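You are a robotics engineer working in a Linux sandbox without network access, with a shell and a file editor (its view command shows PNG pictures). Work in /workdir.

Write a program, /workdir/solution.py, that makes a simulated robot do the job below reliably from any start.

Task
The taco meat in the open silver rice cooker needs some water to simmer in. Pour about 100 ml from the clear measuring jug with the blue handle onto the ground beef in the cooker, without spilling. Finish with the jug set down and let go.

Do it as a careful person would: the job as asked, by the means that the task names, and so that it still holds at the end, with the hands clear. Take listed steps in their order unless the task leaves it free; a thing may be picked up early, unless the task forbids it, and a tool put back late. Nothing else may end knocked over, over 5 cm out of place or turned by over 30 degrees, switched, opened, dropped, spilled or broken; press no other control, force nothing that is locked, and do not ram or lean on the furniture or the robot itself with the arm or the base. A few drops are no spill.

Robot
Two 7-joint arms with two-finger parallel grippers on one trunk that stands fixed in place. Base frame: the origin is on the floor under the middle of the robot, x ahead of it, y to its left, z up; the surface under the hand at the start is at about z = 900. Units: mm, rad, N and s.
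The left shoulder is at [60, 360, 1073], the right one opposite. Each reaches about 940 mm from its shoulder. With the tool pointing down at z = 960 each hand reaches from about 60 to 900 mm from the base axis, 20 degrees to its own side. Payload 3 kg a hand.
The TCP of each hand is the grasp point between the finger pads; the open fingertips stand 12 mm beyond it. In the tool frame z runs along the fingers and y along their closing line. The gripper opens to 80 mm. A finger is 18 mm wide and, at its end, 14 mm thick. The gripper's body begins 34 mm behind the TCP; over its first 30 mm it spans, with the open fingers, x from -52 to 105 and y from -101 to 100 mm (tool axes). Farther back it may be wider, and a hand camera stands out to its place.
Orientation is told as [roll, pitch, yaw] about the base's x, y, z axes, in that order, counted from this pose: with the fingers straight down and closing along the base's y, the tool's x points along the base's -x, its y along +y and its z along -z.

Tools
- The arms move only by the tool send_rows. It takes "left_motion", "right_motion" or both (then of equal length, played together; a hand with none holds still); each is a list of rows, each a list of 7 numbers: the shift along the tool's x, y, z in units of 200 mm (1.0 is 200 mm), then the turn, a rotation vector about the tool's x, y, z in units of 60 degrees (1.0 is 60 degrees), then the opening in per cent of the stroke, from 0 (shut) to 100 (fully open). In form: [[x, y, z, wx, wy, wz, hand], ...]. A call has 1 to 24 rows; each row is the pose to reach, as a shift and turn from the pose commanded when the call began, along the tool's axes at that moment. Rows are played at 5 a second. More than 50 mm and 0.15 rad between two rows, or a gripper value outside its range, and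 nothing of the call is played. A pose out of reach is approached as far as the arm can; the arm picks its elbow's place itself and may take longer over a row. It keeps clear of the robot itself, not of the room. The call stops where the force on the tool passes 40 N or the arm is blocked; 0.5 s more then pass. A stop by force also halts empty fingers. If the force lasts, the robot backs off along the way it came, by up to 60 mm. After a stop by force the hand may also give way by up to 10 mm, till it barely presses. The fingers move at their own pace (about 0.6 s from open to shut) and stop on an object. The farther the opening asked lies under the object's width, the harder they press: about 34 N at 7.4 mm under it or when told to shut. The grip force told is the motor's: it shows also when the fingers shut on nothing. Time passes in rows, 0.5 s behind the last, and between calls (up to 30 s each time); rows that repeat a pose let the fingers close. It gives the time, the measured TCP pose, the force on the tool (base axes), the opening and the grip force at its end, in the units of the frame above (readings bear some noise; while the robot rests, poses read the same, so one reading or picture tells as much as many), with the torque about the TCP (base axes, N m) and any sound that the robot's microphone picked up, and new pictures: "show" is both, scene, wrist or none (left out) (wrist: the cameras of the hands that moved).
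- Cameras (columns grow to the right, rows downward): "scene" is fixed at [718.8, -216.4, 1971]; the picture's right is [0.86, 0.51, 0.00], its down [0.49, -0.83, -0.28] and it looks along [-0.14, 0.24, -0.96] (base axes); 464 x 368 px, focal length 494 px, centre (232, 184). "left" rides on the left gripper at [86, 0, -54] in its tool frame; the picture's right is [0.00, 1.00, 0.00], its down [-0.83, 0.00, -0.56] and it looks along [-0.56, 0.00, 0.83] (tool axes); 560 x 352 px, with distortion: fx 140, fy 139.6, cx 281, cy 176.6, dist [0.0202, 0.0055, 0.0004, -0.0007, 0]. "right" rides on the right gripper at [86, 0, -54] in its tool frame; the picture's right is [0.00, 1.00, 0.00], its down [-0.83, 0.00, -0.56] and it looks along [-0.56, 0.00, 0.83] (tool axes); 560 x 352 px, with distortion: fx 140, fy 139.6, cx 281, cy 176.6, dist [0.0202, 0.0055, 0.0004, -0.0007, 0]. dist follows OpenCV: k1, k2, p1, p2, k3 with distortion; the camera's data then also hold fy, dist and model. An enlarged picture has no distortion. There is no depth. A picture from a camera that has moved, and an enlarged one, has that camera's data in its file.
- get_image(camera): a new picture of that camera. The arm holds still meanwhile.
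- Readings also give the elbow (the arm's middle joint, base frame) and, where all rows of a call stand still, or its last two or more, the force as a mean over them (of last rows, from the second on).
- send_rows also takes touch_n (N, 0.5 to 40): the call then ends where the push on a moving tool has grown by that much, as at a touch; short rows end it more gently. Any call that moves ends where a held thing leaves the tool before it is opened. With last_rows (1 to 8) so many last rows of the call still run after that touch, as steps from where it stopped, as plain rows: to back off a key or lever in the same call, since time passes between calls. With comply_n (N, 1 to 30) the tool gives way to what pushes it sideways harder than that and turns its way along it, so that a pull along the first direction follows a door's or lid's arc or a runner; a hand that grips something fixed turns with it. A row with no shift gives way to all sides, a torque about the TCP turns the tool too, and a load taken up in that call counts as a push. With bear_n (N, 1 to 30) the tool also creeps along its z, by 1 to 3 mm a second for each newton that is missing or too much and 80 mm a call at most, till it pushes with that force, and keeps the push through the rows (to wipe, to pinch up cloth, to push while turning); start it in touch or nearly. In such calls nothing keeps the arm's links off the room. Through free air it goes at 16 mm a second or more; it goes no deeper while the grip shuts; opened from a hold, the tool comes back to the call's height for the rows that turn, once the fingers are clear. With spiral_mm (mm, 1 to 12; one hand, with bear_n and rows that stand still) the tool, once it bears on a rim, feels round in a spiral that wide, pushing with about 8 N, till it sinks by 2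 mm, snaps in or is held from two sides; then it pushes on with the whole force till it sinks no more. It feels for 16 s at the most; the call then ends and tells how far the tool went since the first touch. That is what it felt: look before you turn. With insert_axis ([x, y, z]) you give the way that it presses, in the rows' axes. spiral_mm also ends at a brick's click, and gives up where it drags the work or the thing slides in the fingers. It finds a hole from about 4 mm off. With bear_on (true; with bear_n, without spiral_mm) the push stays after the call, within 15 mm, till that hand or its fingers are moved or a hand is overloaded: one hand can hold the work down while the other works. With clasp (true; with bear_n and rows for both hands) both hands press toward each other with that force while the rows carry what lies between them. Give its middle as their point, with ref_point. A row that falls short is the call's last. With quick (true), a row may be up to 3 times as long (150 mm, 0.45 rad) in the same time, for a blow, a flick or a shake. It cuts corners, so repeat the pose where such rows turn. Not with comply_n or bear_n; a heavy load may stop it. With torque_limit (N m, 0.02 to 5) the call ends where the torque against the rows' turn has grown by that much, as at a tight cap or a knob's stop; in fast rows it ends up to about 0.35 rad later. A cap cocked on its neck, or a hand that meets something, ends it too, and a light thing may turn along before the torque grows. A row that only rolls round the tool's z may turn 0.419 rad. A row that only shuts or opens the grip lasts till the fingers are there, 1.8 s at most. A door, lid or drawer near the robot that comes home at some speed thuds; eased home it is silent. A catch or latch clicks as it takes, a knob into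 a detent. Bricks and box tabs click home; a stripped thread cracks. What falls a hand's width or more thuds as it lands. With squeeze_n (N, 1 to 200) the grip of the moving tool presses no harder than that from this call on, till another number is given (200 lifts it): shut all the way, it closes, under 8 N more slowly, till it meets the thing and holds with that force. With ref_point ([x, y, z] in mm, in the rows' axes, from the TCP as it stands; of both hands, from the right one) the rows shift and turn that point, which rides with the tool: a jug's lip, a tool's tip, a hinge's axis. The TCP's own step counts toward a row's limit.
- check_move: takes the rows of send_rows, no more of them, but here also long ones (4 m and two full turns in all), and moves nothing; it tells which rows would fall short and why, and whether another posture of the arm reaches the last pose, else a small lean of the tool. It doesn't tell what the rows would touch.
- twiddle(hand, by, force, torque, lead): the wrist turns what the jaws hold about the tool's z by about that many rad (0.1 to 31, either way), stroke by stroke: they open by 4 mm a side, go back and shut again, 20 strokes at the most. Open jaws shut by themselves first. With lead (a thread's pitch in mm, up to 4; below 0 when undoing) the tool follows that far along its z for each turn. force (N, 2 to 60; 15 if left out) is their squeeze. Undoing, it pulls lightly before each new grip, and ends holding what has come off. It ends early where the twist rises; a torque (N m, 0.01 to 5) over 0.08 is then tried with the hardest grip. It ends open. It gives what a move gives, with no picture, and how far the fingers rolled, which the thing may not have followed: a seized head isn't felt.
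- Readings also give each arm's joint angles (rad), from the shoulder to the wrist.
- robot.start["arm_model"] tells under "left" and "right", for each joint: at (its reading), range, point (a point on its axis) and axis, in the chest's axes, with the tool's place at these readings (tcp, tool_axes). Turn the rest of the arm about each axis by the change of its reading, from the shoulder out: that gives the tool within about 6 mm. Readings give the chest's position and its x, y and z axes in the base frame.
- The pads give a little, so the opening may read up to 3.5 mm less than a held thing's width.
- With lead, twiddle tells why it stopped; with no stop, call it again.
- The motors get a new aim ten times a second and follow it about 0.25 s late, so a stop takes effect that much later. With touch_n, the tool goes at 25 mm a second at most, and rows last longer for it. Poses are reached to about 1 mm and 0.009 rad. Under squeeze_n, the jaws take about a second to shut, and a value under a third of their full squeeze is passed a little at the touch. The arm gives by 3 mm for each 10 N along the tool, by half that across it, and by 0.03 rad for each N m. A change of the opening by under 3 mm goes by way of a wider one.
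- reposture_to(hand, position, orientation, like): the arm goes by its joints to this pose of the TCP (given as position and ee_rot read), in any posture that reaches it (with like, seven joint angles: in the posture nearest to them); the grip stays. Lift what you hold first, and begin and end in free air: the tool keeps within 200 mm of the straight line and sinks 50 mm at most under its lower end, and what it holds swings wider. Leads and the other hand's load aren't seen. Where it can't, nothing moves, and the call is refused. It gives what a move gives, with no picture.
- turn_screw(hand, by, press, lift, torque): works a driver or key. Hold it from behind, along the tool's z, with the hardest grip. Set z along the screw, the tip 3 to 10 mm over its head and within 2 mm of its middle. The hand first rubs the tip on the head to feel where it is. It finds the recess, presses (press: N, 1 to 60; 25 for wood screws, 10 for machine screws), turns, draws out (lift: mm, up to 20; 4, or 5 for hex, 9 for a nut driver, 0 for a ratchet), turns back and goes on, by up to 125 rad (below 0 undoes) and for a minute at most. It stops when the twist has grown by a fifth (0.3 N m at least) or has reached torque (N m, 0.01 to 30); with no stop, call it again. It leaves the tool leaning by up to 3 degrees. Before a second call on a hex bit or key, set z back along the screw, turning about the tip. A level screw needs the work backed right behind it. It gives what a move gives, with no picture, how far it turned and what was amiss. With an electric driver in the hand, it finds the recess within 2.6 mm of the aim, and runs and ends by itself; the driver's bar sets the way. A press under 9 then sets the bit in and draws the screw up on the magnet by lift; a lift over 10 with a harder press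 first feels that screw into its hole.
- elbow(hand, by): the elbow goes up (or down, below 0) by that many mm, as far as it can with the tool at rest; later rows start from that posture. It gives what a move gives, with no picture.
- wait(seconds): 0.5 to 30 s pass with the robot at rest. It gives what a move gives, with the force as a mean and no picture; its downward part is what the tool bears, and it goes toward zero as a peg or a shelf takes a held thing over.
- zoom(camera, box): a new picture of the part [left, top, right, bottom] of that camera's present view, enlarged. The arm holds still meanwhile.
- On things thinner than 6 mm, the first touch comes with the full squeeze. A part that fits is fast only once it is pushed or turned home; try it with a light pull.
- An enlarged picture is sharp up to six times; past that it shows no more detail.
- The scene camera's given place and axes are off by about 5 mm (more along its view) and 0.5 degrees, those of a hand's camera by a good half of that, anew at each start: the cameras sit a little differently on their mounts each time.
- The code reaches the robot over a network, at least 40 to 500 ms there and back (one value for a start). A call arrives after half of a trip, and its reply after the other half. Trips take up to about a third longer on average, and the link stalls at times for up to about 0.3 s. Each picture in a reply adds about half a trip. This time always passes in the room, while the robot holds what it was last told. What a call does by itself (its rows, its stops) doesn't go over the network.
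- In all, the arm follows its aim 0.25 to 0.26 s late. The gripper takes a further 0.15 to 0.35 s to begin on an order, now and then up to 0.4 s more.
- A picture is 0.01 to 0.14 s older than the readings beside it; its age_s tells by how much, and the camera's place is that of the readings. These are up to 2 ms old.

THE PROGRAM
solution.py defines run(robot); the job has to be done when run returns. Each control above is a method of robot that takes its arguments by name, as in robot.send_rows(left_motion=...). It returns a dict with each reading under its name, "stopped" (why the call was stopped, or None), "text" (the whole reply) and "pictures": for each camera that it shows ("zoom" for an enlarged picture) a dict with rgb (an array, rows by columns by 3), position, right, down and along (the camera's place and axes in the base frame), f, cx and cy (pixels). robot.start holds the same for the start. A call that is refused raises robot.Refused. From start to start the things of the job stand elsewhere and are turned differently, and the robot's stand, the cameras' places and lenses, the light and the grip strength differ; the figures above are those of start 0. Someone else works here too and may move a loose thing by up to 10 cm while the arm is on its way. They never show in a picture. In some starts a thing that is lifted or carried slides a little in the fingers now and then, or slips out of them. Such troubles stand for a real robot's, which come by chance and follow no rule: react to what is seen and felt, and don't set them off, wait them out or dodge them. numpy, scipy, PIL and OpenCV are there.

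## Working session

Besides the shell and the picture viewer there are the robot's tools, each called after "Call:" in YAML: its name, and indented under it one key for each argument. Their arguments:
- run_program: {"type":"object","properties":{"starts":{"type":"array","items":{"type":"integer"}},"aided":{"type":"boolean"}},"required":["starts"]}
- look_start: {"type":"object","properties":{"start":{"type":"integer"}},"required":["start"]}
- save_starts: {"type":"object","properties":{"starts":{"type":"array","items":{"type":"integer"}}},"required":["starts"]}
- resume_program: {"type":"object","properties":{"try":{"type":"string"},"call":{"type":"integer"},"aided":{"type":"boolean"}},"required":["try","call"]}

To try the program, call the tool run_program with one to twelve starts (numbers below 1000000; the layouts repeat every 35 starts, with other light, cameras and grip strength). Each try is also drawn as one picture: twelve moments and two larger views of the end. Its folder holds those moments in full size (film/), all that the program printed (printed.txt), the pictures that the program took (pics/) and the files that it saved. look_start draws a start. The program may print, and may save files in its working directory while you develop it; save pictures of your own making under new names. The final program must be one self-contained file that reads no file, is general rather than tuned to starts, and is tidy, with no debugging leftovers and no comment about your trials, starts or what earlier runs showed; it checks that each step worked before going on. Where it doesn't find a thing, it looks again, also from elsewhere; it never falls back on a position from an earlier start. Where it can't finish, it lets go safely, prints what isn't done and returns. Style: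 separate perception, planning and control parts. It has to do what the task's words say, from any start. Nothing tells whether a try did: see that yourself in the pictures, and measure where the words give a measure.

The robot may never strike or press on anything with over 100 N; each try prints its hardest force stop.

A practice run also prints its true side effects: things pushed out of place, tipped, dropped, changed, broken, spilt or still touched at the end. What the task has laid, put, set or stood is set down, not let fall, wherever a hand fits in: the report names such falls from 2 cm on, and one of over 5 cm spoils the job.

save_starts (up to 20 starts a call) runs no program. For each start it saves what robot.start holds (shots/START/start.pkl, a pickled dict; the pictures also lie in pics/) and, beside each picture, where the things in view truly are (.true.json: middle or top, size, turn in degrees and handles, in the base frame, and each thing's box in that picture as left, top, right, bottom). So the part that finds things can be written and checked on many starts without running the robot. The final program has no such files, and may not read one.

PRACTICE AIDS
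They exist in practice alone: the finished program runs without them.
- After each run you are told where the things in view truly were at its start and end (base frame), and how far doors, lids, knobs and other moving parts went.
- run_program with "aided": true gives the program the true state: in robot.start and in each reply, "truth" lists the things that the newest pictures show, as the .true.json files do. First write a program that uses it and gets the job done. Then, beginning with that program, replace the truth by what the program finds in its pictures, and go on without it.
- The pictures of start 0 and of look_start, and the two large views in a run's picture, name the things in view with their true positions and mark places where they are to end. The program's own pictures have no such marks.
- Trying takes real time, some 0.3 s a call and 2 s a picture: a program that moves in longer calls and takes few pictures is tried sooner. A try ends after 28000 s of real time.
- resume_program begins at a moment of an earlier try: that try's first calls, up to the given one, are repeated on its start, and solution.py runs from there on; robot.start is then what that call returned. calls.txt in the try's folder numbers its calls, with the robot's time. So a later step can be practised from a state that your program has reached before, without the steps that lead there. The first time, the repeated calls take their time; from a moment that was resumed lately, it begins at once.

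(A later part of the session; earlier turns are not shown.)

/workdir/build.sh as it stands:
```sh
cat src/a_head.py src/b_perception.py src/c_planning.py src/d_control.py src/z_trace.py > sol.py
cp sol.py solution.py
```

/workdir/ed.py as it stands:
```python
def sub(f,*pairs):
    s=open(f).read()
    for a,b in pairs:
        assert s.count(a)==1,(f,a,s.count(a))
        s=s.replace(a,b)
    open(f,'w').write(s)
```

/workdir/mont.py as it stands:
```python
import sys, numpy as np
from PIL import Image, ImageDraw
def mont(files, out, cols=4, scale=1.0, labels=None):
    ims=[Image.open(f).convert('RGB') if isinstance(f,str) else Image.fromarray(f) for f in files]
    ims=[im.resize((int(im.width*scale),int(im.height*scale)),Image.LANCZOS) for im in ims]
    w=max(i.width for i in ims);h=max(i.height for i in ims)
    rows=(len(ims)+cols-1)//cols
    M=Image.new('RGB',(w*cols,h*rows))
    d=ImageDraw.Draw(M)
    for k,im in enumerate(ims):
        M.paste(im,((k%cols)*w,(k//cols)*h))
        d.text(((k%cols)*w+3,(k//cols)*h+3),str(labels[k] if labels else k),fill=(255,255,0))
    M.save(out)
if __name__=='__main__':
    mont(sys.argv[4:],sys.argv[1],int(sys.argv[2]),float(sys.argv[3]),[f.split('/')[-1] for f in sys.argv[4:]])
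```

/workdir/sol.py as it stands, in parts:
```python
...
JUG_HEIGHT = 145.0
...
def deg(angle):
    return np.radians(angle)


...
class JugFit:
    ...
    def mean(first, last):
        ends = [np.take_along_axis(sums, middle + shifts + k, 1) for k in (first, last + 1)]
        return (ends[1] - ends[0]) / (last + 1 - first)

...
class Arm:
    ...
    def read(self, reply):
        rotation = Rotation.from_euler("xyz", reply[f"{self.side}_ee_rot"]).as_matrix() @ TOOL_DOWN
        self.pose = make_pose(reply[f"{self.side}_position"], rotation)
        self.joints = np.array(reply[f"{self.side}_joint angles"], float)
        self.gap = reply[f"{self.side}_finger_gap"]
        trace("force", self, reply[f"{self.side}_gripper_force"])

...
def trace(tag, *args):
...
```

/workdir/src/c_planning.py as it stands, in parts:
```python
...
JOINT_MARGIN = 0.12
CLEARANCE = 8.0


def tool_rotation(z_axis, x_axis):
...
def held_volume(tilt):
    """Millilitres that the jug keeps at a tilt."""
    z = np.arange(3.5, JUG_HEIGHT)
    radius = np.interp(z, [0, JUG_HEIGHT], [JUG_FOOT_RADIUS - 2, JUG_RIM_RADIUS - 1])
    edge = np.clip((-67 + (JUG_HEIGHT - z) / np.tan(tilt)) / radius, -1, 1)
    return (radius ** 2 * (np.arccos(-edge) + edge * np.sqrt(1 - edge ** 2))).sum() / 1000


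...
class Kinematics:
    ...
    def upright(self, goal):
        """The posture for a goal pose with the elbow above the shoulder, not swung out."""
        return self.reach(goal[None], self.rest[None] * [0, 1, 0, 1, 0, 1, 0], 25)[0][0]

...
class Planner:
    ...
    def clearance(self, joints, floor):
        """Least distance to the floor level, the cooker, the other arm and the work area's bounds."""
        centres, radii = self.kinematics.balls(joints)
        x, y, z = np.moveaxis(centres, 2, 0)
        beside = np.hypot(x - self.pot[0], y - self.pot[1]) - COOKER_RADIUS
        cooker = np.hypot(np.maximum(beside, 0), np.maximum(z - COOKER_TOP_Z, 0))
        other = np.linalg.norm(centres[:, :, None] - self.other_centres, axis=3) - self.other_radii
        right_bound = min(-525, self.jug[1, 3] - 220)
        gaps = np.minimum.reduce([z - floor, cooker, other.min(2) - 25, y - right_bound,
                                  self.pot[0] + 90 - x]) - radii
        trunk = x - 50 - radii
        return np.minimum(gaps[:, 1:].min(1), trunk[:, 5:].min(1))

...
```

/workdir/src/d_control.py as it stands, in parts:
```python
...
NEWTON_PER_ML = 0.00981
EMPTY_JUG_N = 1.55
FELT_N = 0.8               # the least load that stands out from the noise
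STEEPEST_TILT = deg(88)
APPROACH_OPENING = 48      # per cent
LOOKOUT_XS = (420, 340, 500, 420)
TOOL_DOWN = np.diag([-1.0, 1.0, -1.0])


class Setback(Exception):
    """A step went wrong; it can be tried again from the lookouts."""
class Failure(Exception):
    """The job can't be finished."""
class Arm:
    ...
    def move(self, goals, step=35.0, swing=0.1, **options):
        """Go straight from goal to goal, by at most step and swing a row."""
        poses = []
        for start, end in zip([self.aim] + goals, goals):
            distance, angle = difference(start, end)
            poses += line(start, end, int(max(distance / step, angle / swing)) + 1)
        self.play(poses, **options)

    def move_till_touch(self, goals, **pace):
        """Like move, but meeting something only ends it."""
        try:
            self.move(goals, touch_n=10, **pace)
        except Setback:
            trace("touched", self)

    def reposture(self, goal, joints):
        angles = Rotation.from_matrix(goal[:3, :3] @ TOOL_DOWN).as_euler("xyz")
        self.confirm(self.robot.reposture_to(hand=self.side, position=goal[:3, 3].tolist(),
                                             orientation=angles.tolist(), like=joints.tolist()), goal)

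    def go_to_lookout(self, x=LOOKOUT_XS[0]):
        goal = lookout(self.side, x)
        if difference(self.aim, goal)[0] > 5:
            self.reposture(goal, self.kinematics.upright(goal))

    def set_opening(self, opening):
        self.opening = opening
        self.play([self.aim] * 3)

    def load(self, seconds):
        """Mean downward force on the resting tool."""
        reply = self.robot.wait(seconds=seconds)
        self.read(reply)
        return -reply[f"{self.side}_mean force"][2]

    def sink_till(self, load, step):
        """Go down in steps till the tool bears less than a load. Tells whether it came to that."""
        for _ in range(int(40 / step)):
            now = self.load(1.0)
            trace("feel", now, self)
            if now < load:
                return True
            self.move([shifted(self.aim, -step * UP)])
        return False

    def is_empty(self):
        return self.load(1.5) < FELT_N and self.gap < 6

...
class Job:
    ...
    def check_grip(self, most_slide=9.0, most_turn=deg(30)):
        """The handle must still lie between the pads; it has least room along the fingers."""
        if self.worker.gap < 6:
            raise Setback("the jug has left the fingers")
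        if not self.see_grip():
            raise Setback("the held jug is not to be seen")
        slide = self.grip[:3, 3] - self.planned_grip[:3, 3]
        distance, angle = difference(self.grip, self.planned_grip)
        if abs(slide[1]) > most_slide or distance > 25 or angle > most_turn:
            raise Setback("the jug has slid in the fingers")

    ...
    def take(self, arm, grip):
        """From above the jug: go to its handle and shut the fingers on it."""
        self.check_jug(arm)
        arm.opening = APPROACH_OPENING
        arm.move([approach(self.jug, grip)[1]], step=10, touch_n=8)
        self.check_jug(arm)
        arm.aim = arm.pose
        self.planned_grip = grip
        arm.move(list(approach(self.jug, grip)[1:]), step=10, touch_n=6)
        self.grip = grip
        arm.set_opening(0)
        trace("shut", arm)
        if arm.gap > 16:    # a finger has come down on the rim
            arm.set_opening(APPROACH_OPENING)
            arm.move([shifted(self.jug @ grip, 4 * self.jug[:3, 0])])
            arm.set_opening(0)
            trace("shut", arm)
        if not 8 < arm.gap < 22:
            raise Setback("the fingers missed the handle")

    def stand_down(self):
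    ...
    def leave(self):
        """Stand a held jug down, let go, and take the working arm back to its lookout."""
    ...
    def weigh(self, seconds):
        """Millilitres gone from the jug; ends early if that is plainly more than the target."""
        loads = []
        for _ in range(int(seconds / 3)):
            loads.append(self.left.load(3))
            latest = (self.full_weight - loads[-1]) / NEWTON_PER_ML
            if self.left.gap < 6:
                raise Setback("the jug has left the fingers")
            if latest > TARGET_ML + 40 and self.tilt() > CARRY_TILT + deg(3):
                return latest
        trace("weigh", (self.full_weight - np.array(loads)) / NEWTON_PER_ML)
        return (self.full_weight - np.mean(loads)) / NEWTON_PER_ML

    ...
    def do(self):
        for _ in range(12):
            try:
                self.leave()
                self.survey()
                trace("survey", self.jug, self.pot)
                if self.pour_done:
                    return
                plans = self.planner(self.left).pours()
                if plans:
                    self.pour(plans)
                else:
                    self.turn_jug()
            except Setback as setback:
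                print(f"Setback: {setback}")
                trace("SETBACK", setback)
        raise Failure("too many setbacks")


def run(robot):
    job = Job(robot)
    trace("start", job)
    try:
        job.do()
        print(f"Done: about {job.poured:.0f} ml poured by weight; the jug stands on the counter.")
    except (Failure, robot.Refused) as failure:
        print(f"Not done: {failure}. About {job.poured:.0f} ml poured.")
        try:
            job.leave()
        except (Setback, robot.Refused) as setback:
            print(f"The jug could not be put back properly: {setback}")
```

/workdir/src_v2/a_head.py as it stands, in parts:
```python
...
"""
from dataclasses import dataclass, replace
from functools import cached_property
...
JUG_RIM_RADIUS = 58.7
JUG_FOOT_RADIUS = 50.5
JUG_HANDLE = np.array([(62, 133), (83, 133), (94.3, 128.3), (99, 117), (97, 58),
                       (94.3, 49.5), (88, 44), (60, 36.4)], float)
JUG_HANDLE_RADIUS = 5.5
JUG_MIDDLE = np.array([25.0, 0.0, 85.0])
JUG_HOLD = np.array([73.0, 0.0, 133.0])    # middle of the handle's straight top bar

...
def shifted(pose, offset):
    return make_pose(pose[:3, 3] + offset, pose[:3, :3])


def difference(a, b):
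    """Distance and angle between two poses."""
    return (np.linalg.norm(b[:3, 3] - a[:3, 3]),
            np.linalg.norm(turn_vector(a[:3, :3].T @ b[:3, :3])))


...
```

Call:
run_program:
  starts: [24,114,76,59,5]
  aided: true

```text
start 24: the program ran to its end; ended at 401 s after 201 calls; force stops 0; side effects: none; picture: runs/029_start24/film.png
truly, at the start (base frame, mm): measuring jug middle [452.0, -179.0, 973.0], turned -39.0 degrees; inner pot middle [825.0, -32.0, 998.0], turned -125.0 degrees; lid release button middle [735.0, 30.0, 1028.0], slid to -0.0 (shut 0.0, open 4.0); black air fryer plug middle [590.0, -638.0, 1062.0], turned 180.0 degrees
truly, at the end (base frame, mm): measuring jug middle [442.0, -20.0, 973.0], turned 113.0 degrees; inner pot middle [825.0, -32.0, 998.0], turned -125.0 degrees
truly, parts that move: lid release button slides from 0 (shut) to 4 (open) mm: -0 at the start, -0 to -0 on the way, -0 at the end; rice cooker lid turns from 0 (shut) to 91 (open) degrees: 91 at the start, 91 to 91 on the way, 91 at the end; cook button slides from 0 (shut) to 2 (open) mm: -0 at the start, -0 to -0 on the way, -0 at the end; warm button slides from 0 (shut) to 2 (open) mm: -0 at the start, -0 to -0 on the way, -0 at the end; orange air fryer timer dial turns from 0 (shut) to 240 (open) degrees: 0 at the start, 0 to 0 on the way, 0 at the end; orange air fryer heat dial turns from 0 (shut) to 240 (open) degrees: 0 at the start, 0 to 0 on the way, 0 at the end
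Setback: the jug is not where it was seen
Setback: the jug has slid in the fingers
Done: about 95 ml poured by weight; the jug stands on the counter.

start 114: the program ran to its end; ended at 331 s after 146 calls; force stops 0; side effects: none; picture: runs/029_start114/film.png
truly, at the start (base frame, mm): measuring jug middle [406.0, 105.0, 973.0], turned 106.0 degrees; inner pot middle [825.0, -32.0, 998.0], turned -125.0 degrees; lid release button middle [735.0, 30.0, 1028.0], slid to -0.0 (shut 0.0, open 4.0); rice cooker lid middle [935.0, -108.0, 1166.0], turned to 91.0 degrees (shut 0.0, open 91.0)
truly, at the end (base frame, mm): measuring jug middle [479.0, 76.0, 973.0], turned 108.0 degrees; inner pot middle [825.0, -32.0, 998.0], turned -125.0 degrees
truly, parts that move: lid release button slides from 0 (shut) to 4 (open) mm: -0 at the start, -0 to -0 on the way, -0 at the end; rice cooker lid turns from 0 (shut) to 91 (open) degrees: 91 at the start, 91 to 91 on the way, 91 at the end; orange air fryer heat dial turns from 0 (shut) to 240 (open) degrees: 0 at the start, 0 to 0 on the way, 0 at the end; cook button slides from 0 (shut) to 2 (open) mm: -0 at the start, -0 to -0 on the way, -0 at the end; warm button slides from 0 (shut) to 2 (open) mm: -0 at the start, -0 to -0 on the way, -0 at the end; orange air fryer timer dial turns from 0 (shut) to 240 (open) degrees: 0 at the start, 0 to 0 on the way, 0 at the end
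Setback: the jug is not where it was seen
Done: about 99 ml poured by weight; the jug stands on the counter.

start 76: the program ran to its end; ended at 359 s after 154 calls; force stops 0; side effects: none; picture: runs/029_start76/film.png
truly, at the start (base frame, mm): measuring jug middle [348.0, 142.0, 973.0], turned 39.0 degrees; inner pot middle [775.0, 68.0, 998.0], turned -124.0 degrees
truly, at the end (base frame, mm): measuring jug middle [506.0, 97.0, 973.0], turned 123.0 degrees; inner pot middle [775.0, 68.0, 998.0], turned -124.0 degrees; black air fryer plug middle [540.0, -538.0, 1062.0], turned -180.0 degrees
truly, parts that move: lid release button slides from 0 (shut) to 4 (open) mm: -0 at the start, -0 to -0 on the way, -0 at the end; cook button slides from 0 (shut) to 2 (open) mm: -0 at the start, -0 to -0 on the way, -0 at the end; orange air fryer timer dial turns from 0 (shut) to 240 (open) degrees: 0 at the start, 0 to 0 on the way, 0 at the end; rice cooker lid turns from 0 (shut) to 91 (open) degrees: 91 at the start, 91 to 91 on the way, 91 at the end; orange air fryer heat dial turns from 0 (shut) to 240 (open) degrees: 0 at the start, 0 to 0 on the way, 0 at the end; warm button slides from 0 (shut) to 2 (open) mm: -0 at the start, -0 to -0 on the way, -0 at the end
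Setback: the jug is not where it was seen
Done: about 101 ml poured by weight; the jug stands on the counter.

start 59: the program ran to its end; ended at 325 s after 147 calls; force stops 0; side effects: none; picture: runs/029_start59/film.png
truly, at the start (base frame, mm): measuring jug middle [452.0, -179.0, 973.0], turned -39.0 degrees; inner pot middle [825.0, -32.0, 998.0], turned -124.0 degrees
truly, at the end (base frame, mm): measuring jug middle [484.0, -13.0, 973.0], turned 108.0 degrees; inner pot middle [825.0, -32.0, 998.0], turned -124.0 degrees
truly, parts that move: lid release button slides from 0 (shut) to 4 (open) mm: -0 at the start, -0 to -0 on the way, -0 at the end; rice cooker lid turns from 0 (shut) to 91 (open) degrees: 91 at the start, 91 to 91 on the way, 91 at the end; cook button slides from 0 (shut) to 2 (open) mm: -0 at the start, -0 to -0 on the way, -0 at the end; warm button slides from 0 (shut) to 2 (open) mm: -0 at the start, -0 to -0 on the way, -0 at the end; orange air fryer timer dial turns from 0 (shut) to 240 (open) degrees: 0 at the start, 0 to 0 on the way, 0 at the end; orange air fryer heat dial turns from 0 (shut) to 240 (open) degrees: 0 at the start, 0 to 0 on the way, 0 at the end
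Setback: the jug is not where it was seen
Done: about 104 ml poured by weight; the jug stands on the counter.

start 5: the program ran to its end; ended at 323 s after 148 calls; force stops 0; side effects: none; picture: runs/029_start5/film.png
truly, at the start (base frame, mm): measuring jug middle [484.0, -99.0, 973.0], turned 43.0 degrees; inner pot middle [825.0, 18.0, 998.0], turned -124.0 degrees; lid release button middle [735.0, 80.0, 1028.0], slid to -0.0 (shut 0.0, open 4.0)
truly, at the end (base frame, mm): measuring jug middle [472.0, -31.0, 973.0], turned 111.0 degrees; inner pot middle [825.0, 18.0, 998.0], turned -124.0 degrees
truly, parts that move: lid release button slides from 0 (shut) to 4 (open) mm: -0 at the start, -0 to -0 on the way, -0 at the end; rice cooker lid turns from 0 (shut) to 91 (open) degrees: 91 at the start, 91 to 91 on the way, 91 at the end; cook button slides from 0 (shut) to 2 (open) mm: -0 at the start, -0 to -0 on the way, -0 at the end; warm button slides from 0 (shut) to 2 (open) mm: -0 at the start, -0 to -0 on the way, -0 at the end; orange air fryer timer dial turns from 0 (shut) to 240 (open) degrees: 0 at the start, 0 to 0 on the way, 0 at the end; orange air fryer heat dial turns from 0 (shut) to 240 (open) degrees: 0 at the start, 0 to 0 on the way, 0 at the end
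Setback: the jug is not where it was seen
Done: about 102 ml poured by weight; the jug stands on the counter.
```

```bash
cd /workdir && python3 rep.py 029 | sed 's/rim0\.[0-9]*//g' && for d in runs/029_*; do echo $d $(grep -E "landing|touched|feel" $d/trace.txt | awk '{ if ($3=="landing") printf " | L %s/%s",$4,$5; else if ($3=="touched") printf " T"; else {match($0,/p\[[^]]*\]/); s=substr($0,RSTART,RLENGTH); gsub(/ *\]/,"",s); n=split(s,a," "); printf " %s@%s",$4,a[n]} }'); done; python3 mont.py v/level.png 4 0.9 runs/029_start76/before.png runs/029_start76/after.png runs/029_start59/before.png runs/029_start59/after.png runs/029_start5/before.png runs/029_start5/after.png runs/029_start114/before.png runs/029_start114/after.png
```

```text
5 turn-r76 !#9 t9.1 SETBACK the jug is not where it was seen turn-r76 gap12.1/20N POUR gap12.3/20N G(73 1 132|1 -1 5) W4.51 G(73 1 133|-2 -1 13) G(74 1 132|-2 -1 14) t61.7 G(74 1 132|-2 -1 14) t63.4 G(72 -1 132|-3 -0 14) t64.6 => 102.33
24 turn-r158 !#9 t8.7 SETBACK the jug is not where it was seen turn-r158 gap12.0/31N POUR gap13.1/31N G(75 2 133|8 -6 12) !#58 t83.3 SETBACK the jug has slid in the fingers POUR gap13.2/31N G(74 2 133|-1 -3 0) W4.52 G(73 1 133|-7 -1 3) t60.2 G(73 1 133|-7 -1 3) t62.8 G(73 1 133|-7 -1 4) t64.1 G(73 1 133|-7 -1 4) t64.6 => 94.57 G(73 2 133|-7 -1 8)
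59 turn-r158 !#9 t9.4 SETBACK the jug is not where it was seen turn-r158 gap11.4/38N POUR gap13.3/38N G(73 4 133|-1 -2 0) W4.48 G(71 4 133|-7 -1 5) G(72 4 133|-8 -1 5) t61.9 G(71 4 133|-9 -0 5) t63.7 G(72 3 133|-9 -0 6) t64.7 => 103.64
76 turn-l81 !#9 t9.9 SETBACK the jug is not where it was seen turn-l80 gap12.2/36N POUR gap18.6/36N gap12.2/36N G(79 5 133|-1 -1 0) W4.54 t61.8 t63.9 t65.2 => 100.86
114 POUR !#9 t9.9 SETBACK the jug is not where it was seen turn-l14 gap11.8/24N POUR gap14.2/24N G(74 2 133|-3 -3 1) W4.51 G(73 1 133|-6 -1 8) t60.9 G(73 1 133|-6 -1 8) t63.3 G(73 1 133|-6 -1 8) t64.5 => 98.71 G(72 2 133|-9 -1 12)
runs/029_start114 | L 0.11/0.11 -0.14@1036.5 0.18@1029.6 | L 10.64/0.10 -2.78@1037.9 -0.01@1031.9
runs/029_start24 | L 0.18/0.18 -8.09@1040.8 0.06@1029.5 | L 13.67/0.10 -1.20@1040.2 0.38@1033.4 | L 10.18/0.10 -2.73@1038.5 0.36@1031.5
runs/029_start5 | L 0.13/0.13 0.09@1038.5 -0.36@1037. 0.04@1031.4 | L 15.11/0.10 -3.24@1039.6 0.03@1033.7
runs/029_start59 | L 0.56/0.56 -2.31@1038.4 0.06@1031. | L 8.50/0.10 -2.41@1037.8 -0.03@1033.1
runs/029_start76 | L 0.29/0.29 -6.22@1038.3 -0.04@1029.3 | L 2.07/0.10 3.47@1038.9 3.43@1037.8 1.42@1036.7 -1.08@1035.8 -0.00@1035.5
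```

View /workdir/v/level.png

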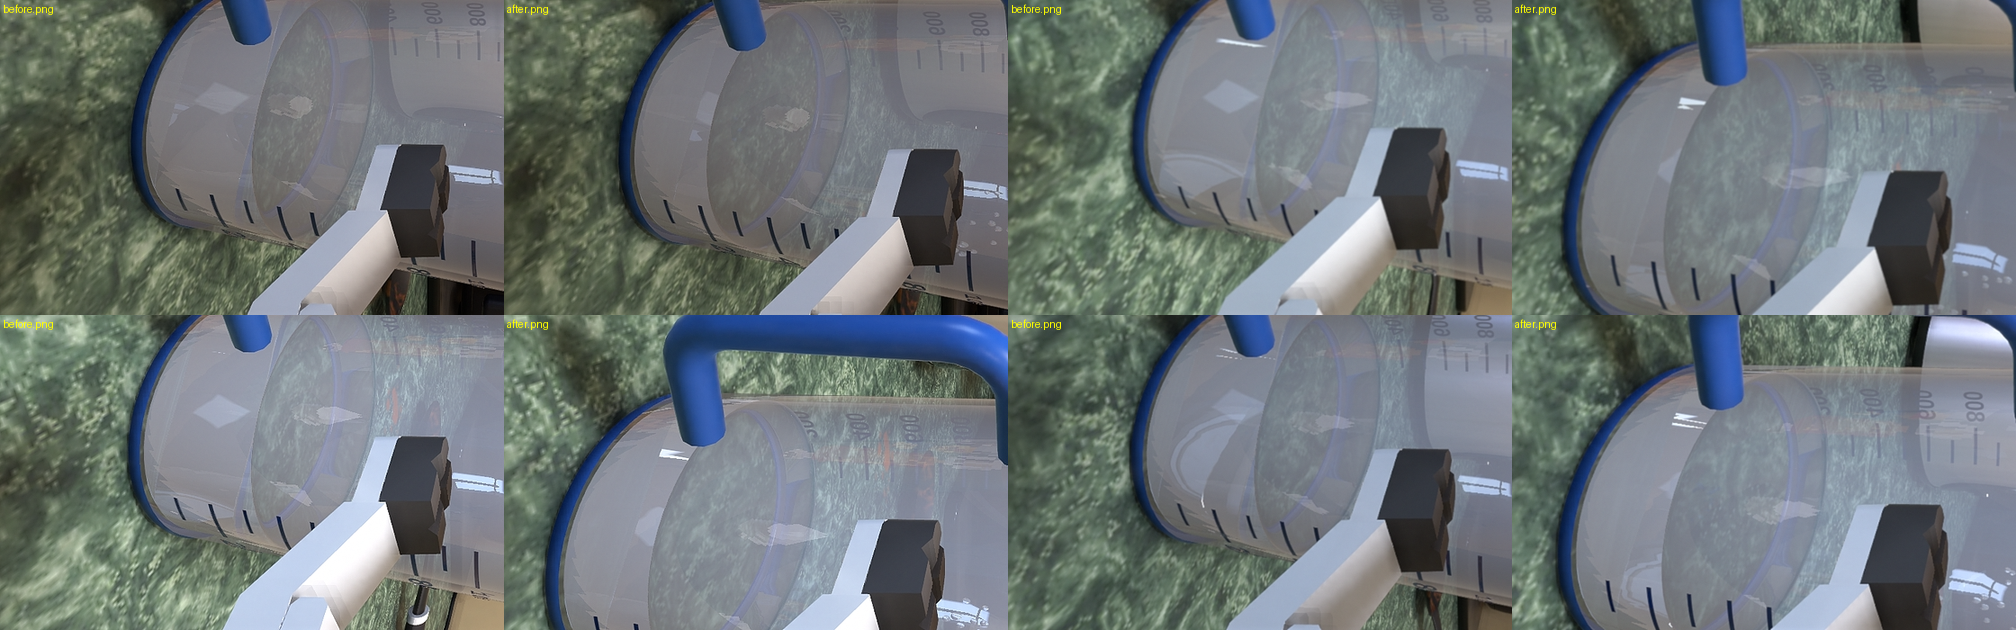

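```bash
cd /workdir && cat > /tmp/gx.py <<'EOF'
import glob,re,numpy as np
num=lambda s:[float(x) for x in re.findall(r'-?\d+\.?\d*(?:e-?\d+)?',s)]
R=[]
for d in sorted(glob.glob('runs/02[689]_start*')):
    L=open(d+'/trace.txt').read().splitlines();on=False;rec=None
    for l in L:
        w=l.split()
        if len(w)<3: continue
        if w[2]=='pour': on=True
        if w[2]=='turn': on=False
        if not on: continue
        if w[2]=='check_jug':
            t=num(l.split('TRUE')[1]);h=np.array(t[:2]);yaw=np.radians(t[3]);seen=np.array(num(l.split('h[')[1])[:2])
        if w[2]=='shut':
            p=np.array(num(l.split(' p[')[1])[:3]);ex=np.array([np.cos(yaw),np.sin(yaw)]);ey=np.array([-ex[1],ex[0]])
            rec=[99+(p[:2]-h)@ex-0.8,(p[:2]-h)@ey-3.2,p[2],*num(w[-1]),d[5:],[]];R.append(rec)
        if w[2]=='see_grip' and rec:
            g=num(l.split(' G ')[1].split('TRUE')[0]);rec[-1].append((g[0],g[4],g[6]))
for r in sorted(R,key=lambda r:r[0]):
    print('x %.1f y %.1f z %.1f gap %.1f F %.0f %s'%tuple(r[:6]),' '.join('%.0f/%.0f/%.1f'%g for g in r[6][:5]))
EOF
python3 /tmp/gx.py
```

```text
x 67.6 y -0.8 z 1036.3 gap 18.6 F 36 029_start76 
x 68.8 y -1.9 z 1036.3 gap 18.8 F 36 028_start76 75/-1/12.1 70/-2/12.1 74/-1/12.1 76/-1/12.1 76/-1/12.1
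x 70.1 y 0.1 z 1034.1 gap 12.1 F 41 026_start29 73/-1/12.1 68/2/12.1 73/-1/12.0 73/0/11.6 73/-0/11.6
x 71.3 y -2.8 z 1032.9 gap 12.1 F 23 026_start33 74/-1/12.1 75/-2/12.1 73/-1/12.1 73/-0/12.1 73/-0/12.1
x 71.4 y 0.3 z 1033.3 gap 12.2 F 22 026_start28 75/-2/12.2 74/-2/12.2 75/-2/12.2 76/-2/12.2 75/-2/12.3
x 71.7 y 0.2 z 1033.5 gap 12.0 F 22 026_start6 73/-1/11.9 75/-1/11.9 74/-1/12.0 74/-0/12.0 74/0/12.0
x 72.7 y -0.7 z 1033.3 gap 12.2 F 36 029_start76 79/-1/12.2 78/-1/12.2 79/-1/12.2 80/-1/12.2 80/-1/12.2
x 72.9 y -4.3 z 1032.7 gap 12.2 F 19 026_start5 74/-1/12.2 74/-1/12.2 75/-1/12.2 75/-0/12.2 74/-0/12.2
x 73.3 y -1.8 z 1033.5 gap 12.1 F 39 028_start41 74/-1/12.0 74/-2/12.0 73/-1/12.0 74/-1/12.0 74/-1/12.0
x 73.6 y -6.0 z 1032.6 gap 12.3 F 20 029_start5 73/-1/12.2 73/-1/12.2 73/-1/12.2 74/-1/12.2 74/-1/12.2
x 73.7 y 1.2 z 1033.2 gap 12.2 F 28 026_start32 74/-1/12.2 74/-1/12.2 73/-1/12.2 73/-1/12.2 73/-1/12.2
x 74.1 y 1.6 z 1033.9 gap 12.0 F 34 026_start18 74/-1/12.0 74/-1/12.0 74/-1/12.0 75/-1/12.0 75/-1/12.0
x 74.6 y -0.8 z 1034.1 gap 12.3 F 22 026_start9 73/-1/12.3 73/-1/12.3 72/-1/12.2 72/0/12.2 72/0/12.2
x 75.0 y -2.7 z 1033.0 gap 13.2 F 31 029_start24 74/-3/12.6 75/-3/12.6 74/-3/12.5 73/-1/12.4 73/-1/12.4
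x 75.1 y -4.1 z 1032.4 gap 13.0 F 31 026_start24 74/-2/12.9 84/-20/15.4 84/-20/15.4 85/-20/15.4 81/-16/15.1
x 75.6 y -3.4 z 1033.6 gap 13.3 F 31 028_start24 74/-3/12.9 84/-20/15.2 84/-20/15.1 83/-20/15.1 84/-20/15.1
x 75.7 y -0.0 z 1032.7 gap 12.6 F 42 028_start79 75/-2/12.1 74/-2/12.1 73/-2/12.0 75/-2/12.0 74/-2/12.0
x 75.7 y -2.5 z 1033.5 gap 13.1 F 31 029_start24 75/-6/13.6 75/-6/13.6 75/-6/13.6 75/-6/13.6
x 75.8 y -0.4 z 1033.4 gap 13.3 F 38 029_start59 73/-2/12.0 73/-2/12.0 71/-1/12.0 72/-1/12.0 71/-0/12.0
x 75.9 y -0.2 z 1033.7 gap 13.3 F 24 028_start114 77/-5/13.9 85/-23/15.4 85/-23/15.3 85/-22/15.3 85/-22/15.2
x 75.9 y 1.8 z 1033.1 gap 12.1 F 20 028_start94 74/-2/12.5 75/-1/12.5 74/-2/12.5 74/0/12.6 74/-0/12.5
x 76.3 y 2.4 z 1033.4 gap 13.2 F 35 028_start44 73/-2/12.1 74/-2/12.1 72/-2/12.0 73/-1/12.1 73/-1/12.0
x 76.4 y 0.3 z 1033.2 gap 13.0 F 34 026_start30 76/-3/12.9 75/-2/12.3 74/-1/12.3 74/-1/12.3 74/-1/12.2
x 76.5 y -0.2 z 1033.5 gap 13.1 F 32 026_start25 75/-3/13.2 73/-0/12.1 73/-1/12.1 72/0/12.0 73/-0/12.0
x 76.6 y -3.3 z 1034.7 gap 13.1 F 41 028_start63 75/-4/13.0 76/-4/13.0 75/-4/12.7 75/-2/12.7 75/-2/12.6
x 76.8 y -0.3 z 1033.0 gap 14.1 F 38 028_start59 74/-5/12.9 74/-5/12.9 74/-4/12.9 72/-1/12.4 72/-1/12.4
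x 77.2 y -1.2 z 1032.2 gap 14.2 F 24 029_start114 74/-3/12.6 74/-2/12.5 73/-2/12.4 73/-1/12.4 73/-1/12.2
x 77.5 y -2.0 z 1034.4 gap 14.2 F 28 026_start14 75/-5/13.7 75/-5/13.7 72/-1/12.2 71/-0/12.2 70/0/12.2
x 77.5 y -4.2 z 1033.0 gap 14.5 F 29 028_start49 74/-5/13.3 73/-5/13.3 75/-5/13.3 74/-4/13.2 74/-4/13.3
x 77.6 y -0.2 z 1033.6 gap 14.1 F 29 028_start129 74/-4/13.3 74/-4/13.3 73/-4/13.2 72/-2/12.9 72/-2/12.9
x 79.9 y 4.5 z 1033.9 gap 14.7 F 34 028_start53 74/-6/13.6 75/-6/13.6 74/-6/13.5 74/-4/13.7 74/-4/13.7
```

```bash
cd /workdir && cat > _e.py <<'EOF'
from ed import sub
sub('src/a_head.py',
('''from dataclasses import''','''from contextlib import suppress
from dataclasses import'''),
('''JUG_HOLD = np.array([73.0, 0.0, 133.0])    # middle of the handle's straight top bar''',
 '''JUG_HOLD = np.array([72.0, 0.0, 133.0])    # middle of the handle's straight top bar'''))
sub('src/c_planning.py',
('''CLEARANCE = 8.0
''','''CLEARANCE = 8.0
RIGHT_BOUND_Y = -525.0     # the arms keep to the left of this, unless the jug itself is near it
'''),
('''min(-525, self.jug''','''min(RIGHT_BOUND_Y, self.jug'''))
sub('src/d_control.py',
('''        try:
            self.move(goals, touch_n=10, **pace)
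        except Setback:
            trace("touched", self)
''','''        with suppress(Setback):
            self.move(goals, touch_n=10, **pace)
'''),
('''            now = self.load(1.0)
            trace("feel", now, self)
            if now < load:
''','''            trace("feel", self)
            if self.load(1.0) < load:
'''),
('''        if difference(self.aim, goal)[0] > 5:
            self.reposture(goal, self.kinematics.upright(goal))
''','''        if difference(self.aim, goal)[0] > 5:
            try:
                self.reposture(goal, self.kinematics.upright(goal))
            except self.robot.Refused:
                self.move([goal], touch_n=10)
'''),
('''        arm.set_opening(0)
        trace("shut", arm)
        if arm.gap > 16:    # a finger has come down on the rim
            arm.set_opening(APPROACH_OPENING)
            arm.move([shifted(self.jug @ grip, 4 * self.jug[:3, 0])])
            arm.set_opening(0)
            trace("shut", arm)
        if not 8 < arm.gap < 22:
            raise Setback("the fingers missed the handle")
''','''        self.shut_on_bar(arm, self.jug @ grip)

    def shut_on_bar(self, arm, grasp):
        """Shut the fingers; where their gap tells of the rim or the handle's bend, shift along and shut again."""
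        arm.set_opening(0)
        trace("shut", arm)
        for _ in range(2):
            if arm.gap > BAR_GAP:
                grasp = shifted(grasp, (3.5 if arm.gap > BEND_GAP else -3.5) * self.jug[:3, 0])
                arm.set_opening(APPROACH_OPENING)
                arm.move([grasp])
                arm.set_opening(0)
                trace("shut", arm)
        if not EMPTY_GAP < arm.gap < RIM_GAP:
            raise Setback("the fingers missed the handle")
'''),
('''APPROACH_OPENING = 48      # per cent
''','''APPROACH_OPENING = 48      # per cent
EMPTY_GAP = 6.0            # the widest gaps of shut fingers: on nothing,
BAR_GAP = 12.8             # on the handle's straight bar,
BEND_GAP = 16.0            # on its bend,
RIM_GAP = 22.0             # and with one finger on the jug's rim
'''),
('''FELT_N and self.gap < 6''','''FELT_N and self.gap < EMPTY_GAP'''),
('''self.worker.gap < 6:''','''self.worker.gap < EMPTY_GAP:'''),
('''self.left.gap < 6:''','''self.left.gap < EMPTY_GAP:'''),
('''        raise Failure("too many setbacks")

''','''        raise Failure("too many setbacks")

    def give_up(self):
        """Try to end with the jug set down and the hand clear."""
        for _ in range(3):
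            with suppress(Setback, self.robot.Refused):
                return self.leave()
        print("Not done either: the jug could not be set down and let go.")

'''),
('''        try:
            job.leave()
        except (Setback, robot.Refused) as setback:
            print(f"The jug could not be put back properly: {setback}")
''','''        job.give_up()
'''))
EOF
python3 _e.py && rm _e.py && sh build.sh && cat > final.sh <<'EOF'
cat src/a_head.py src/b_perception.py src/c_planning.py src/d_control.py | grep -v '^ *trace(' > solution.py
python3 -m py_compile solution.py && grep -c trace solution.py
EOF
sed -n '/^class Job/,$p' src/d_control.py | grep -v '^ *trace('
```

```text
class Job:
    def __init__(self, robot):
        self.robot = robot
        self.left, self.right = Arm(robot, "left"), Arm(robot, "right")
        self.cameras = Cameras(robot)
        self.pot = None             # middle of the pot's rim
        self.jug = None             # where the jug stands, or is to be stood down
        self.worker = None          # the arm that is away from its lookout
        self.planned_grip = None    # hand pose in the jug's frame, while the fingers are at the handle
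        self.grip = None            # the same as last seen, while the jug is held
        self.full_weight = None
        self.poured = 0.0
        self.pour_done = False

    def other(self, arm):
        return self.right if arm is self.left else self.left

    # ---- Looking ----

    def survey(self):
        """Find the pot and the jug, from other lookouts if need be."""
        for x in LOOKOUT_XS:
            self.left.go_to_lookout(x)
            self.right.go_to_lookout(x)
            views = self.cameras.look_all()
            pot, jug = find_pot(views), find_jug(views)
            if pot is not None and jug:
                self.pot, self.jug = pot, jug.pose
                return
        raise Failure("the pot was not found" if pot is None else "the jug was not found standing")

    def jug_views(self, arm, pose):
        watchers = [self.other(arm).side, "scene"]
        return [self.cameras.look(arm.side)] + self.cameras.close_ups(watchers, apply(pose, JUG_MIDDLE), 140)

    def check_jug(self, arm):
        """Measure the standing jug again from close by."""
        fit = fit_jug(self.jug_views(arm, self.jug), self.jug)
        distance, angle = difference(fit.pose, self.jug)
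        if fit.rim < 0.6 or not fit.good or distance > 15 or angle > deg(10):
            raise Setback("the jug is not where it was seen")
        self.jug = fit.pose

    def check_pot(self):
        pot = fit_pot(self.cameras.close_ups(["right", "scene"], self.pot, 140), self.pot)
        if pot is None:
            pot = find_pot([self.cameras.look("right"), self.cameras.look("scene")])
        if pot is None:
            raise Setback("the pot is not to be seen")
        self.pot = pot

    def see_grip(self):
        """Measure how the jug lies in the hand. Tells whether it was seen."""
        arm = self.worker
        expected = arm.pose @ inverse(self.grip)
        views = self.jug_views(arm, expected)
        best = fit_jug(views, expected, upright=False)
        if best.rim < 0.7 or not best.good:
            guesses = [make_pose(arm.pose[:3, 3], expected[:3, :3] @ turn(deg([roll, pitch, yaw])))
                       @ make_pose(-self.grip[:3, 3])
                       for roll in (-12, 0, 12) for pitch in (-30, -15, 0, 15) for yaw in (-15, 0, 15)]
            rough = max((fit_jug(views, guess, False, (16, 12, 8)) for guess in guesses),
                        key=lambda fit: fit.score)
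            best = max(best, fit_jug(views, rough.pose, upright=False), key=lambda fit: fit.score)
        seen = best.rim > 0.5 and best.good
        if seen:
            self.grip = inverse(best.pose) @ arm.pose
        return seen

    def check_grip(self, most_slide=9.0, most_turn=deg(30)):
        """The handle must still lie between the pads; it has least room along the fingers."""
        if self.worker.gap < EMPTY_GAP:
            raise Setback("the jug has left the fingers")
        if not self.see_grip():
            raise Setback("the held jug is not to be seen")
        slide = self.grip[:3, 3] - self.planned_grip[:3, 3]
        distance, angle = difference(self.grip, self.planned_grip)
        if abs(slide[1]) > most_slide or distance > 25 or angle > most_turn:
            raise Setback("the jug has slid in the fingers")

    # ---- Taking the jug and putting it back ----

    def planner(self, arm):
        return Planner(arm.kinematics, arm.joints, self.other(arm).balls(), self.pot, self.jug)

    def go_above(self, arm, plans):
        """Bring the hand above the jug for the first of the plans that the robot accepts."""
        for plan in plans[:6]:
            try:
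                self.worker = arm
                arm.reposture(plan.path[0], plan.joints)
                return plan
            except self.robot.Refused as refusal:
                self.worker = None
                print(f"Refused: {refusal}")
        raise Failure("no way to the jug was accepted")

    def take(self, arm, grip):
        """From above the jug: go to its handle and shut the fingers on it."""
        self.check_jug(arm)
        arm.opening = APPROACH_OPENING
        arm.move([approach(self.jug, grip)[1]], step=10, touch_n=8)
        self.check_jug(arm)
        arm.aim = arm.pose
        self.planned_grip = grip
        arm.move(list(approach(self.jug, grip)[1:]), step=10, touch_n=6)
        self.grip = grip
        self.shut_on_bar(arm, self.jug @ grip)

    def shut_on_bar(self, arm, grasp):
        """Shut the fingers; where their gap tells of the rim or the handle's bend, shift along and shut again."""
        arm.set_opening(0)
        for _ in range(2):
            if arm.gap > BAR_GAP:
                grasp = shifted(grasp, (3.5 if arm.gap > BEND_GAP else -3.5) * self.jug[:3, 0])
                arm.set_opening(APPROACH_OPENING)
                arm.move([grasp])
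                arm.set_opening(0)
        if not EMPTY_GAP < arm.gap < RIM_GAP:
            raise Setback("the fingers missed the handle")

    def stand_down(self):
        """Lower the held jug till the counter bears it; a lean that is left goes once the fingers open."""
        arm = self.worker
        hand_tilt = lean_of(arm.pose @ inverse(self.planned_grip))
        path = self.planner(arm).landing_path(arm.pose, arm.pose @ inverse(self.grip), hand_tilt + deg(20))
        arm.move_till_touch(path, step=4, swing=0.03)
        if not arm.sink_till(0.0, step=1.2):
            raise Setback("the counter was not felt under the jug")
        arm.set_opening(APPROACH_OPENING)
        self.grip = None
        handle_z = (self.jug @ self.planned_grip)[2, 3]
        if arm.aim[2, 3] > handle_z + 3:
            arm.move_till_touch([shifted(path[-1], (handle_z - path[-1][2, 3]) * UP)], step=4, swing=0.03)

    def carry_back(self):
        """Bring a lifted jug back over the place where it stood, and nearly right it there."""
        arm = self.worker
        grasp = self.jug @ self.planned_grip
        if arm.aim[2, 3] < grasp[2, 3] + 40:
            return
        if np.linalg.norm(arm.aim[:2, 3] - grasp[:2, 3]) > 50:
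            self.tip_back()
            arm.move([carrying(grasp, self.grip, CARRY_HEIGHT + 10)], step=15, swing=0.05)
        self.see_grip()
        arm.move([carrying(grasp, self.grip, 60)], step=15, swing=0.05)
        self.see_grip()
        if self.tilt() < CARRY_TILT + deg(8):
            arm.move_till_touch(swinging(grasp, self.grip, np.linspace(8, 20, 6))[::-1], step=6, swing=0.04)
            self.see_grip()

    def let_go(self):
        """Draw the open fingers off the handle. They must then rise without the jug."""
        arm = self.worker
        arm.set_opening(APPROACH_OPENING)
        self.grip = None
        for _ in range(3):
            arm.sink_till(FELT_N, step=4)
            arm.move_till_touch([backed_off(arm.aim, STANDOFF)], step=12)
            arm.move([shifted(arm.aim, 30 * UP)], step=6)
            if arm.load(1.5) < FELT_N:
                self.planned_grip = None
                return
        arm.sink_till(FELT_N, step=4)
        raise Setback("the jug clings to the fingers")

    def leave(self):
        """Stand a held jug down, let go, and take the working arm back to its lookout."""
        arm = self.worker
        if arm is None:
            return
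        if self.grip is not None and not arm.is_empty():
            self.carry_back()
            if not arm.is_empty():
                self.stand_down()
        if self.planned_grip is not None:
            self.let_go()
        if arm.aim[2, 3] < ABOVE_Z - 30:
            arm.move([shifted(arm.aim, (ABOVE_Z - arm.aim[2, 3]) * UP)])
        arm.go_to_lookout()
        self.worker = None

    def turn_jug(self):
        """Turn and shift the jug so that the left hand can take it from the side."""
        stands = self.planner(self.left).pouring_stands()
        arms = (self.left, self.right) if self.jug[1, 3] > -40 else (self.right, self.left)
        for arm in arms:
            plans = self.planner(arm).turns(stands)
            if plans:
                break
        else:
            raise Failure("neither arm can turn the jug to where it could be poured from")
        plan = self.go_above(arm, plans)
        self.take(arm, plan.grip)
        arm.move([shifted(arm.aim, TURN_HEIGHT * UP)], step=3)
        arm.move([shifted(pose @ plan.grip, TURN_HEIGHT * UP)
                  for pose in turning(self.jug, plan.place, plan.swing, 12)], step=15, swing=0.08)
        self.jug = standing(plan.place, yaw_of(self.jug) + plan.swing)

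    # ---- Pouring ----

    def tilt(self):
        return lean_of(self.worker.aim @ inverse(self.grip))

    def tip_to(self, tilt, swing=0.03):
        count = int(abs(tilt - self.tilt()) / swing) + 1
        tilts = np.linspace(self.tilt(), tilt, count + 1)[1:]
        self.worker.move([pouring(self.pot, self.grip, angle) for angle in tilts], step=15, swing=0.1)

    def tip_back(self):
        if self.tilt() > CARRY_TILT + deg(3):
            self.tip_to(CARRY_TILT, swing=0.06)

    def weigh(self, seconds):
        """Millilitres gone from the jug; ends early if that is plainly more than the target."""
        loads = []
        for _ in range(int(seconds / 3)):
            loads.append(self.left.load(3))
            latest = (self.full_weight - loads[-1]) / NEWTON_PER_ML
            if self.left.gap < EMPTY_GAP:
                raise Setback("the jug has left the fingers")
            if latest > TARGET_ML + 40 and self.tilt() > CARRY_TILT + deg(3):
                return latest
        return (self.full_weight - np.mean(loads)) / NEWTON_PER_ML

    def pour_in_steps(self, volume):
        """Tip the jug step by step, each smaller, till the target has run out.

        volume is the first guess at what the jug held when full; the weights correct it.
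        """
        for step in range(12):
            goal = min(TARGET_ML + 3, (self.poured + TARGET_ML) / 2 + 10)
            tilt = tilt_holding(volume - goal)
            if tilt > STEEPEST_TILT:
                raise Failure("the jug holds too little water")
            self.tip_to(tilt)
            self.check_grip()
            if self.weigh(6) > TARGET_ML + 20:
                break
            self.poured = max(0.0, self.weigh(15))
            latest = self.poured + held_volume(self.tilt())
            volume = latest if step == 0 or self.poured < 40 else 0.35 * volume + 0.65 * latest
            if volume - held_volume(self.tilt()) > TARGET_ML - 4:
                break
        return volume

    def pour(self, plans):
        arm = self.left
        plan = self.go_above(arm, plans)
        self.take(arm, plan.grip)
        grasp = self.jug @ plan.grip
        arm.move(swinging(grasp, plan.grip, LIFT_HEIGHTS), step=6, swing=0.04)
        self.check_grip(most_slide=7, most_turn=deg(15))
        self.check_pot()
        arm.move([carrying(grasp, self.grip, CARRY_HEIGHT)], step=15, swing=0.05)
        self.check_grip()
        arm.move([pouring(self.pot, self.grip, CARRY_TILT)], step=15, swing=0.05)
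        if self.full_weight is None:
            arm.load(1.0)
            self.full_weight = (arm.load(30) + arm.load(30)) / 2
        else:
            self.poured = self.weigh(24)
        volume = (self.full_weight - EMPTY_JUG_N) / NEWTON_PER_ML
        for _ in range(4):
            if self.poured > TARGET_ML - 10:
                self.pour_done = True
                return
            self.check_pot()
            self.check_grip()
            volume = self.pour_in_steps(volume)
            self.tip_back()
            self.poured = self.weigh(27)
        raise Setback("too little water has run out")

    # ---- The whole job ----

    def do(self):
        for _ in range(12):
            try:
                self.leave()
                self.survey()
                if self.pour_done:
                    return
                plans = self.planner(self.left).pours()
                if plans:
                    self.pour(plans)
                else:
                    self.turn_jug()
            except Setback as setback:
                print(f"Setback: {setback}")
        raise Failure("too many setbacks")

    def give_up(self):
        """Try to end with the jug set down and the hand clear."""
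        for _ in range(3):
            with suppress(Setback, self.robot.Refused):
                return self.leave()
        print("Not done either: the jug could not be set down and let go.")


def run(robot):
    job = Job(robot)
    try:
        job.do()
        print(f"Done: about {job.poured:.0f} ml poured by weight; the jug stands on the counter.")
    except (Failure, robot.Refused) as failure:
        print(f"Not done: {failure}. About {job.poured:.0f} ml poured.")
        job.give_up()
```

```bash
cd /workdir && cat > /tmp/hv.py <<'EOF'
import glob,re,numpy as np,sys
sys.path.insert(0,'.')
from sol import *
num=lambda s:[float(x) for x in re.findall(r'-?\d+\.?\d*(?:e-?\d+)?',s)]
def hv(tilt,lip,r0=48.5,r1=57.7,z0=3.5):
    z = np.arange(z0, JUG_HEIGHT)
    radius = np.interp(z, [0, JUG_HEIGHT], [r0, r1])
    edge = np.clip((-lip + (JUG_HEIGHT - z) / np.tan(tilt)) / radius, -1, 1)
    return (radius ** 2 * (np.arccos(-edge) + edge * np.sqrt(1 - edge ** 2))).sum() / 1000
D=[]
for d in sorted(glob.glob('runs/02[689]_start*')):
    L=open(d+'/trace.txt').read().splitlines();t=None;mx=0
    for l in L:
        w=l.split()
        if len(w)<3: continue
        if w[2]=='tilt': t=float(w[4]);n=0
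        if w[2]=='weigh' and t:
            v=num(l.split('weigh')[1])
            if len(v)==5 and t>mx: D.append((t,np.mean(v)));mx=t
D=np.array(D);print(np.polyfit(D[:,0]-63,D[:,1],1),len(D))
for lip in (67,62,60,57.7):
    tot=np.array([hv(deg(t),lip)+p for t,p in D]);print(lip,tot.mean().round(1),tot.std().round(1),np.polyfit(D[:,0],tot,1)[0].round(2),[round(hv(deg(t),lip)) for t in (50,58,60,62,64,66)])
EOF
python3 /tmp/hv.py
```

```text
[16.34462348 66.49716106] 107
67 292.7 12.4 -3.18 [522, 332, 288, 246, 207, 171]
62 344.9 13.2 -4.18 [575, 388, 343, 300, 259, 220]
60 367.4 13.4 -4.48 [596, 412, 367, 323, 281, 242]
57.7 394.5 13.7 -4.76 [621, 440, 395, 351, 308, 268]
```

```bash
cd /workdir && cat > _e.py <<'EOF'
from ed import sub
sub('src/c_planning.py',
('''    edge = np.clip((-67 + (JUG_HEIGHT - z) / np.tan(tilt)) / radius, -1, 1)''',
 '''    edge = np.clip(((JUG_HEIGHT - z) / np.tan(tilt) - JUG_LIP_RADIUS) / radius, -1, 1)'''))
sub('src/a_head.py',
('''JUG_FOOT_RADIUS = 50.5
''','''JUG_FOOT_RADIUS = 50.5
JUG_LIP_RADIUS = 62.0      # where the water runs over
'''))
sub('src/d_control.py',('EMPTY_JUG_N = 1.55','EMPTY_JUG_N = 1.05'))
EOF
python3 _e.py && rm _e.py && sh build.sh && rm -rf src_v3 && cp -r src src_v3 && python3 t_plan2.py | awk '{print $1,$(NF-1),$NF, ($0 ~ / to /)}' | tr '\n' ';'
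```

```text
0 0.7 0.4 1;1 0.9 0.6 1;2 0.7 0.4 1;3 0.8 1.2 1;4 0.8 0.7 1;5 0.8 0.7 1;6 0.7 0.6 1;7 0.9 0.6 1;8 0.7 0.4 1;9 0.8 0.6 1;10 0.7 0.4 1;11 0.8 0.7 1;12 0.5 0.4 1;13 0.8 0.5 1;14 0.7 0.7 1;15 0.8 0.6 1;16 0.9 0.5 1;17 0.8 0.6 1;18 0.6 0.4 1;19 0.8 1.1 1;20 0.7 0.8 1;21 0.8 0.7 1;22 0.8 0.4 1;23 0.7 0.5 1;24 0.9 0.9 1;25 0.8 0.7 1;26 0.8 0.6 1;27 0.7 1.1 1;28 0.8 0.5 1;29 0.8 0.9 1;30 0.8 0.7 1;31 0.8 0.8 1;32 0.9 0.7 1;33 0.7 1.0 1;34 0.8 1.0 1;
```

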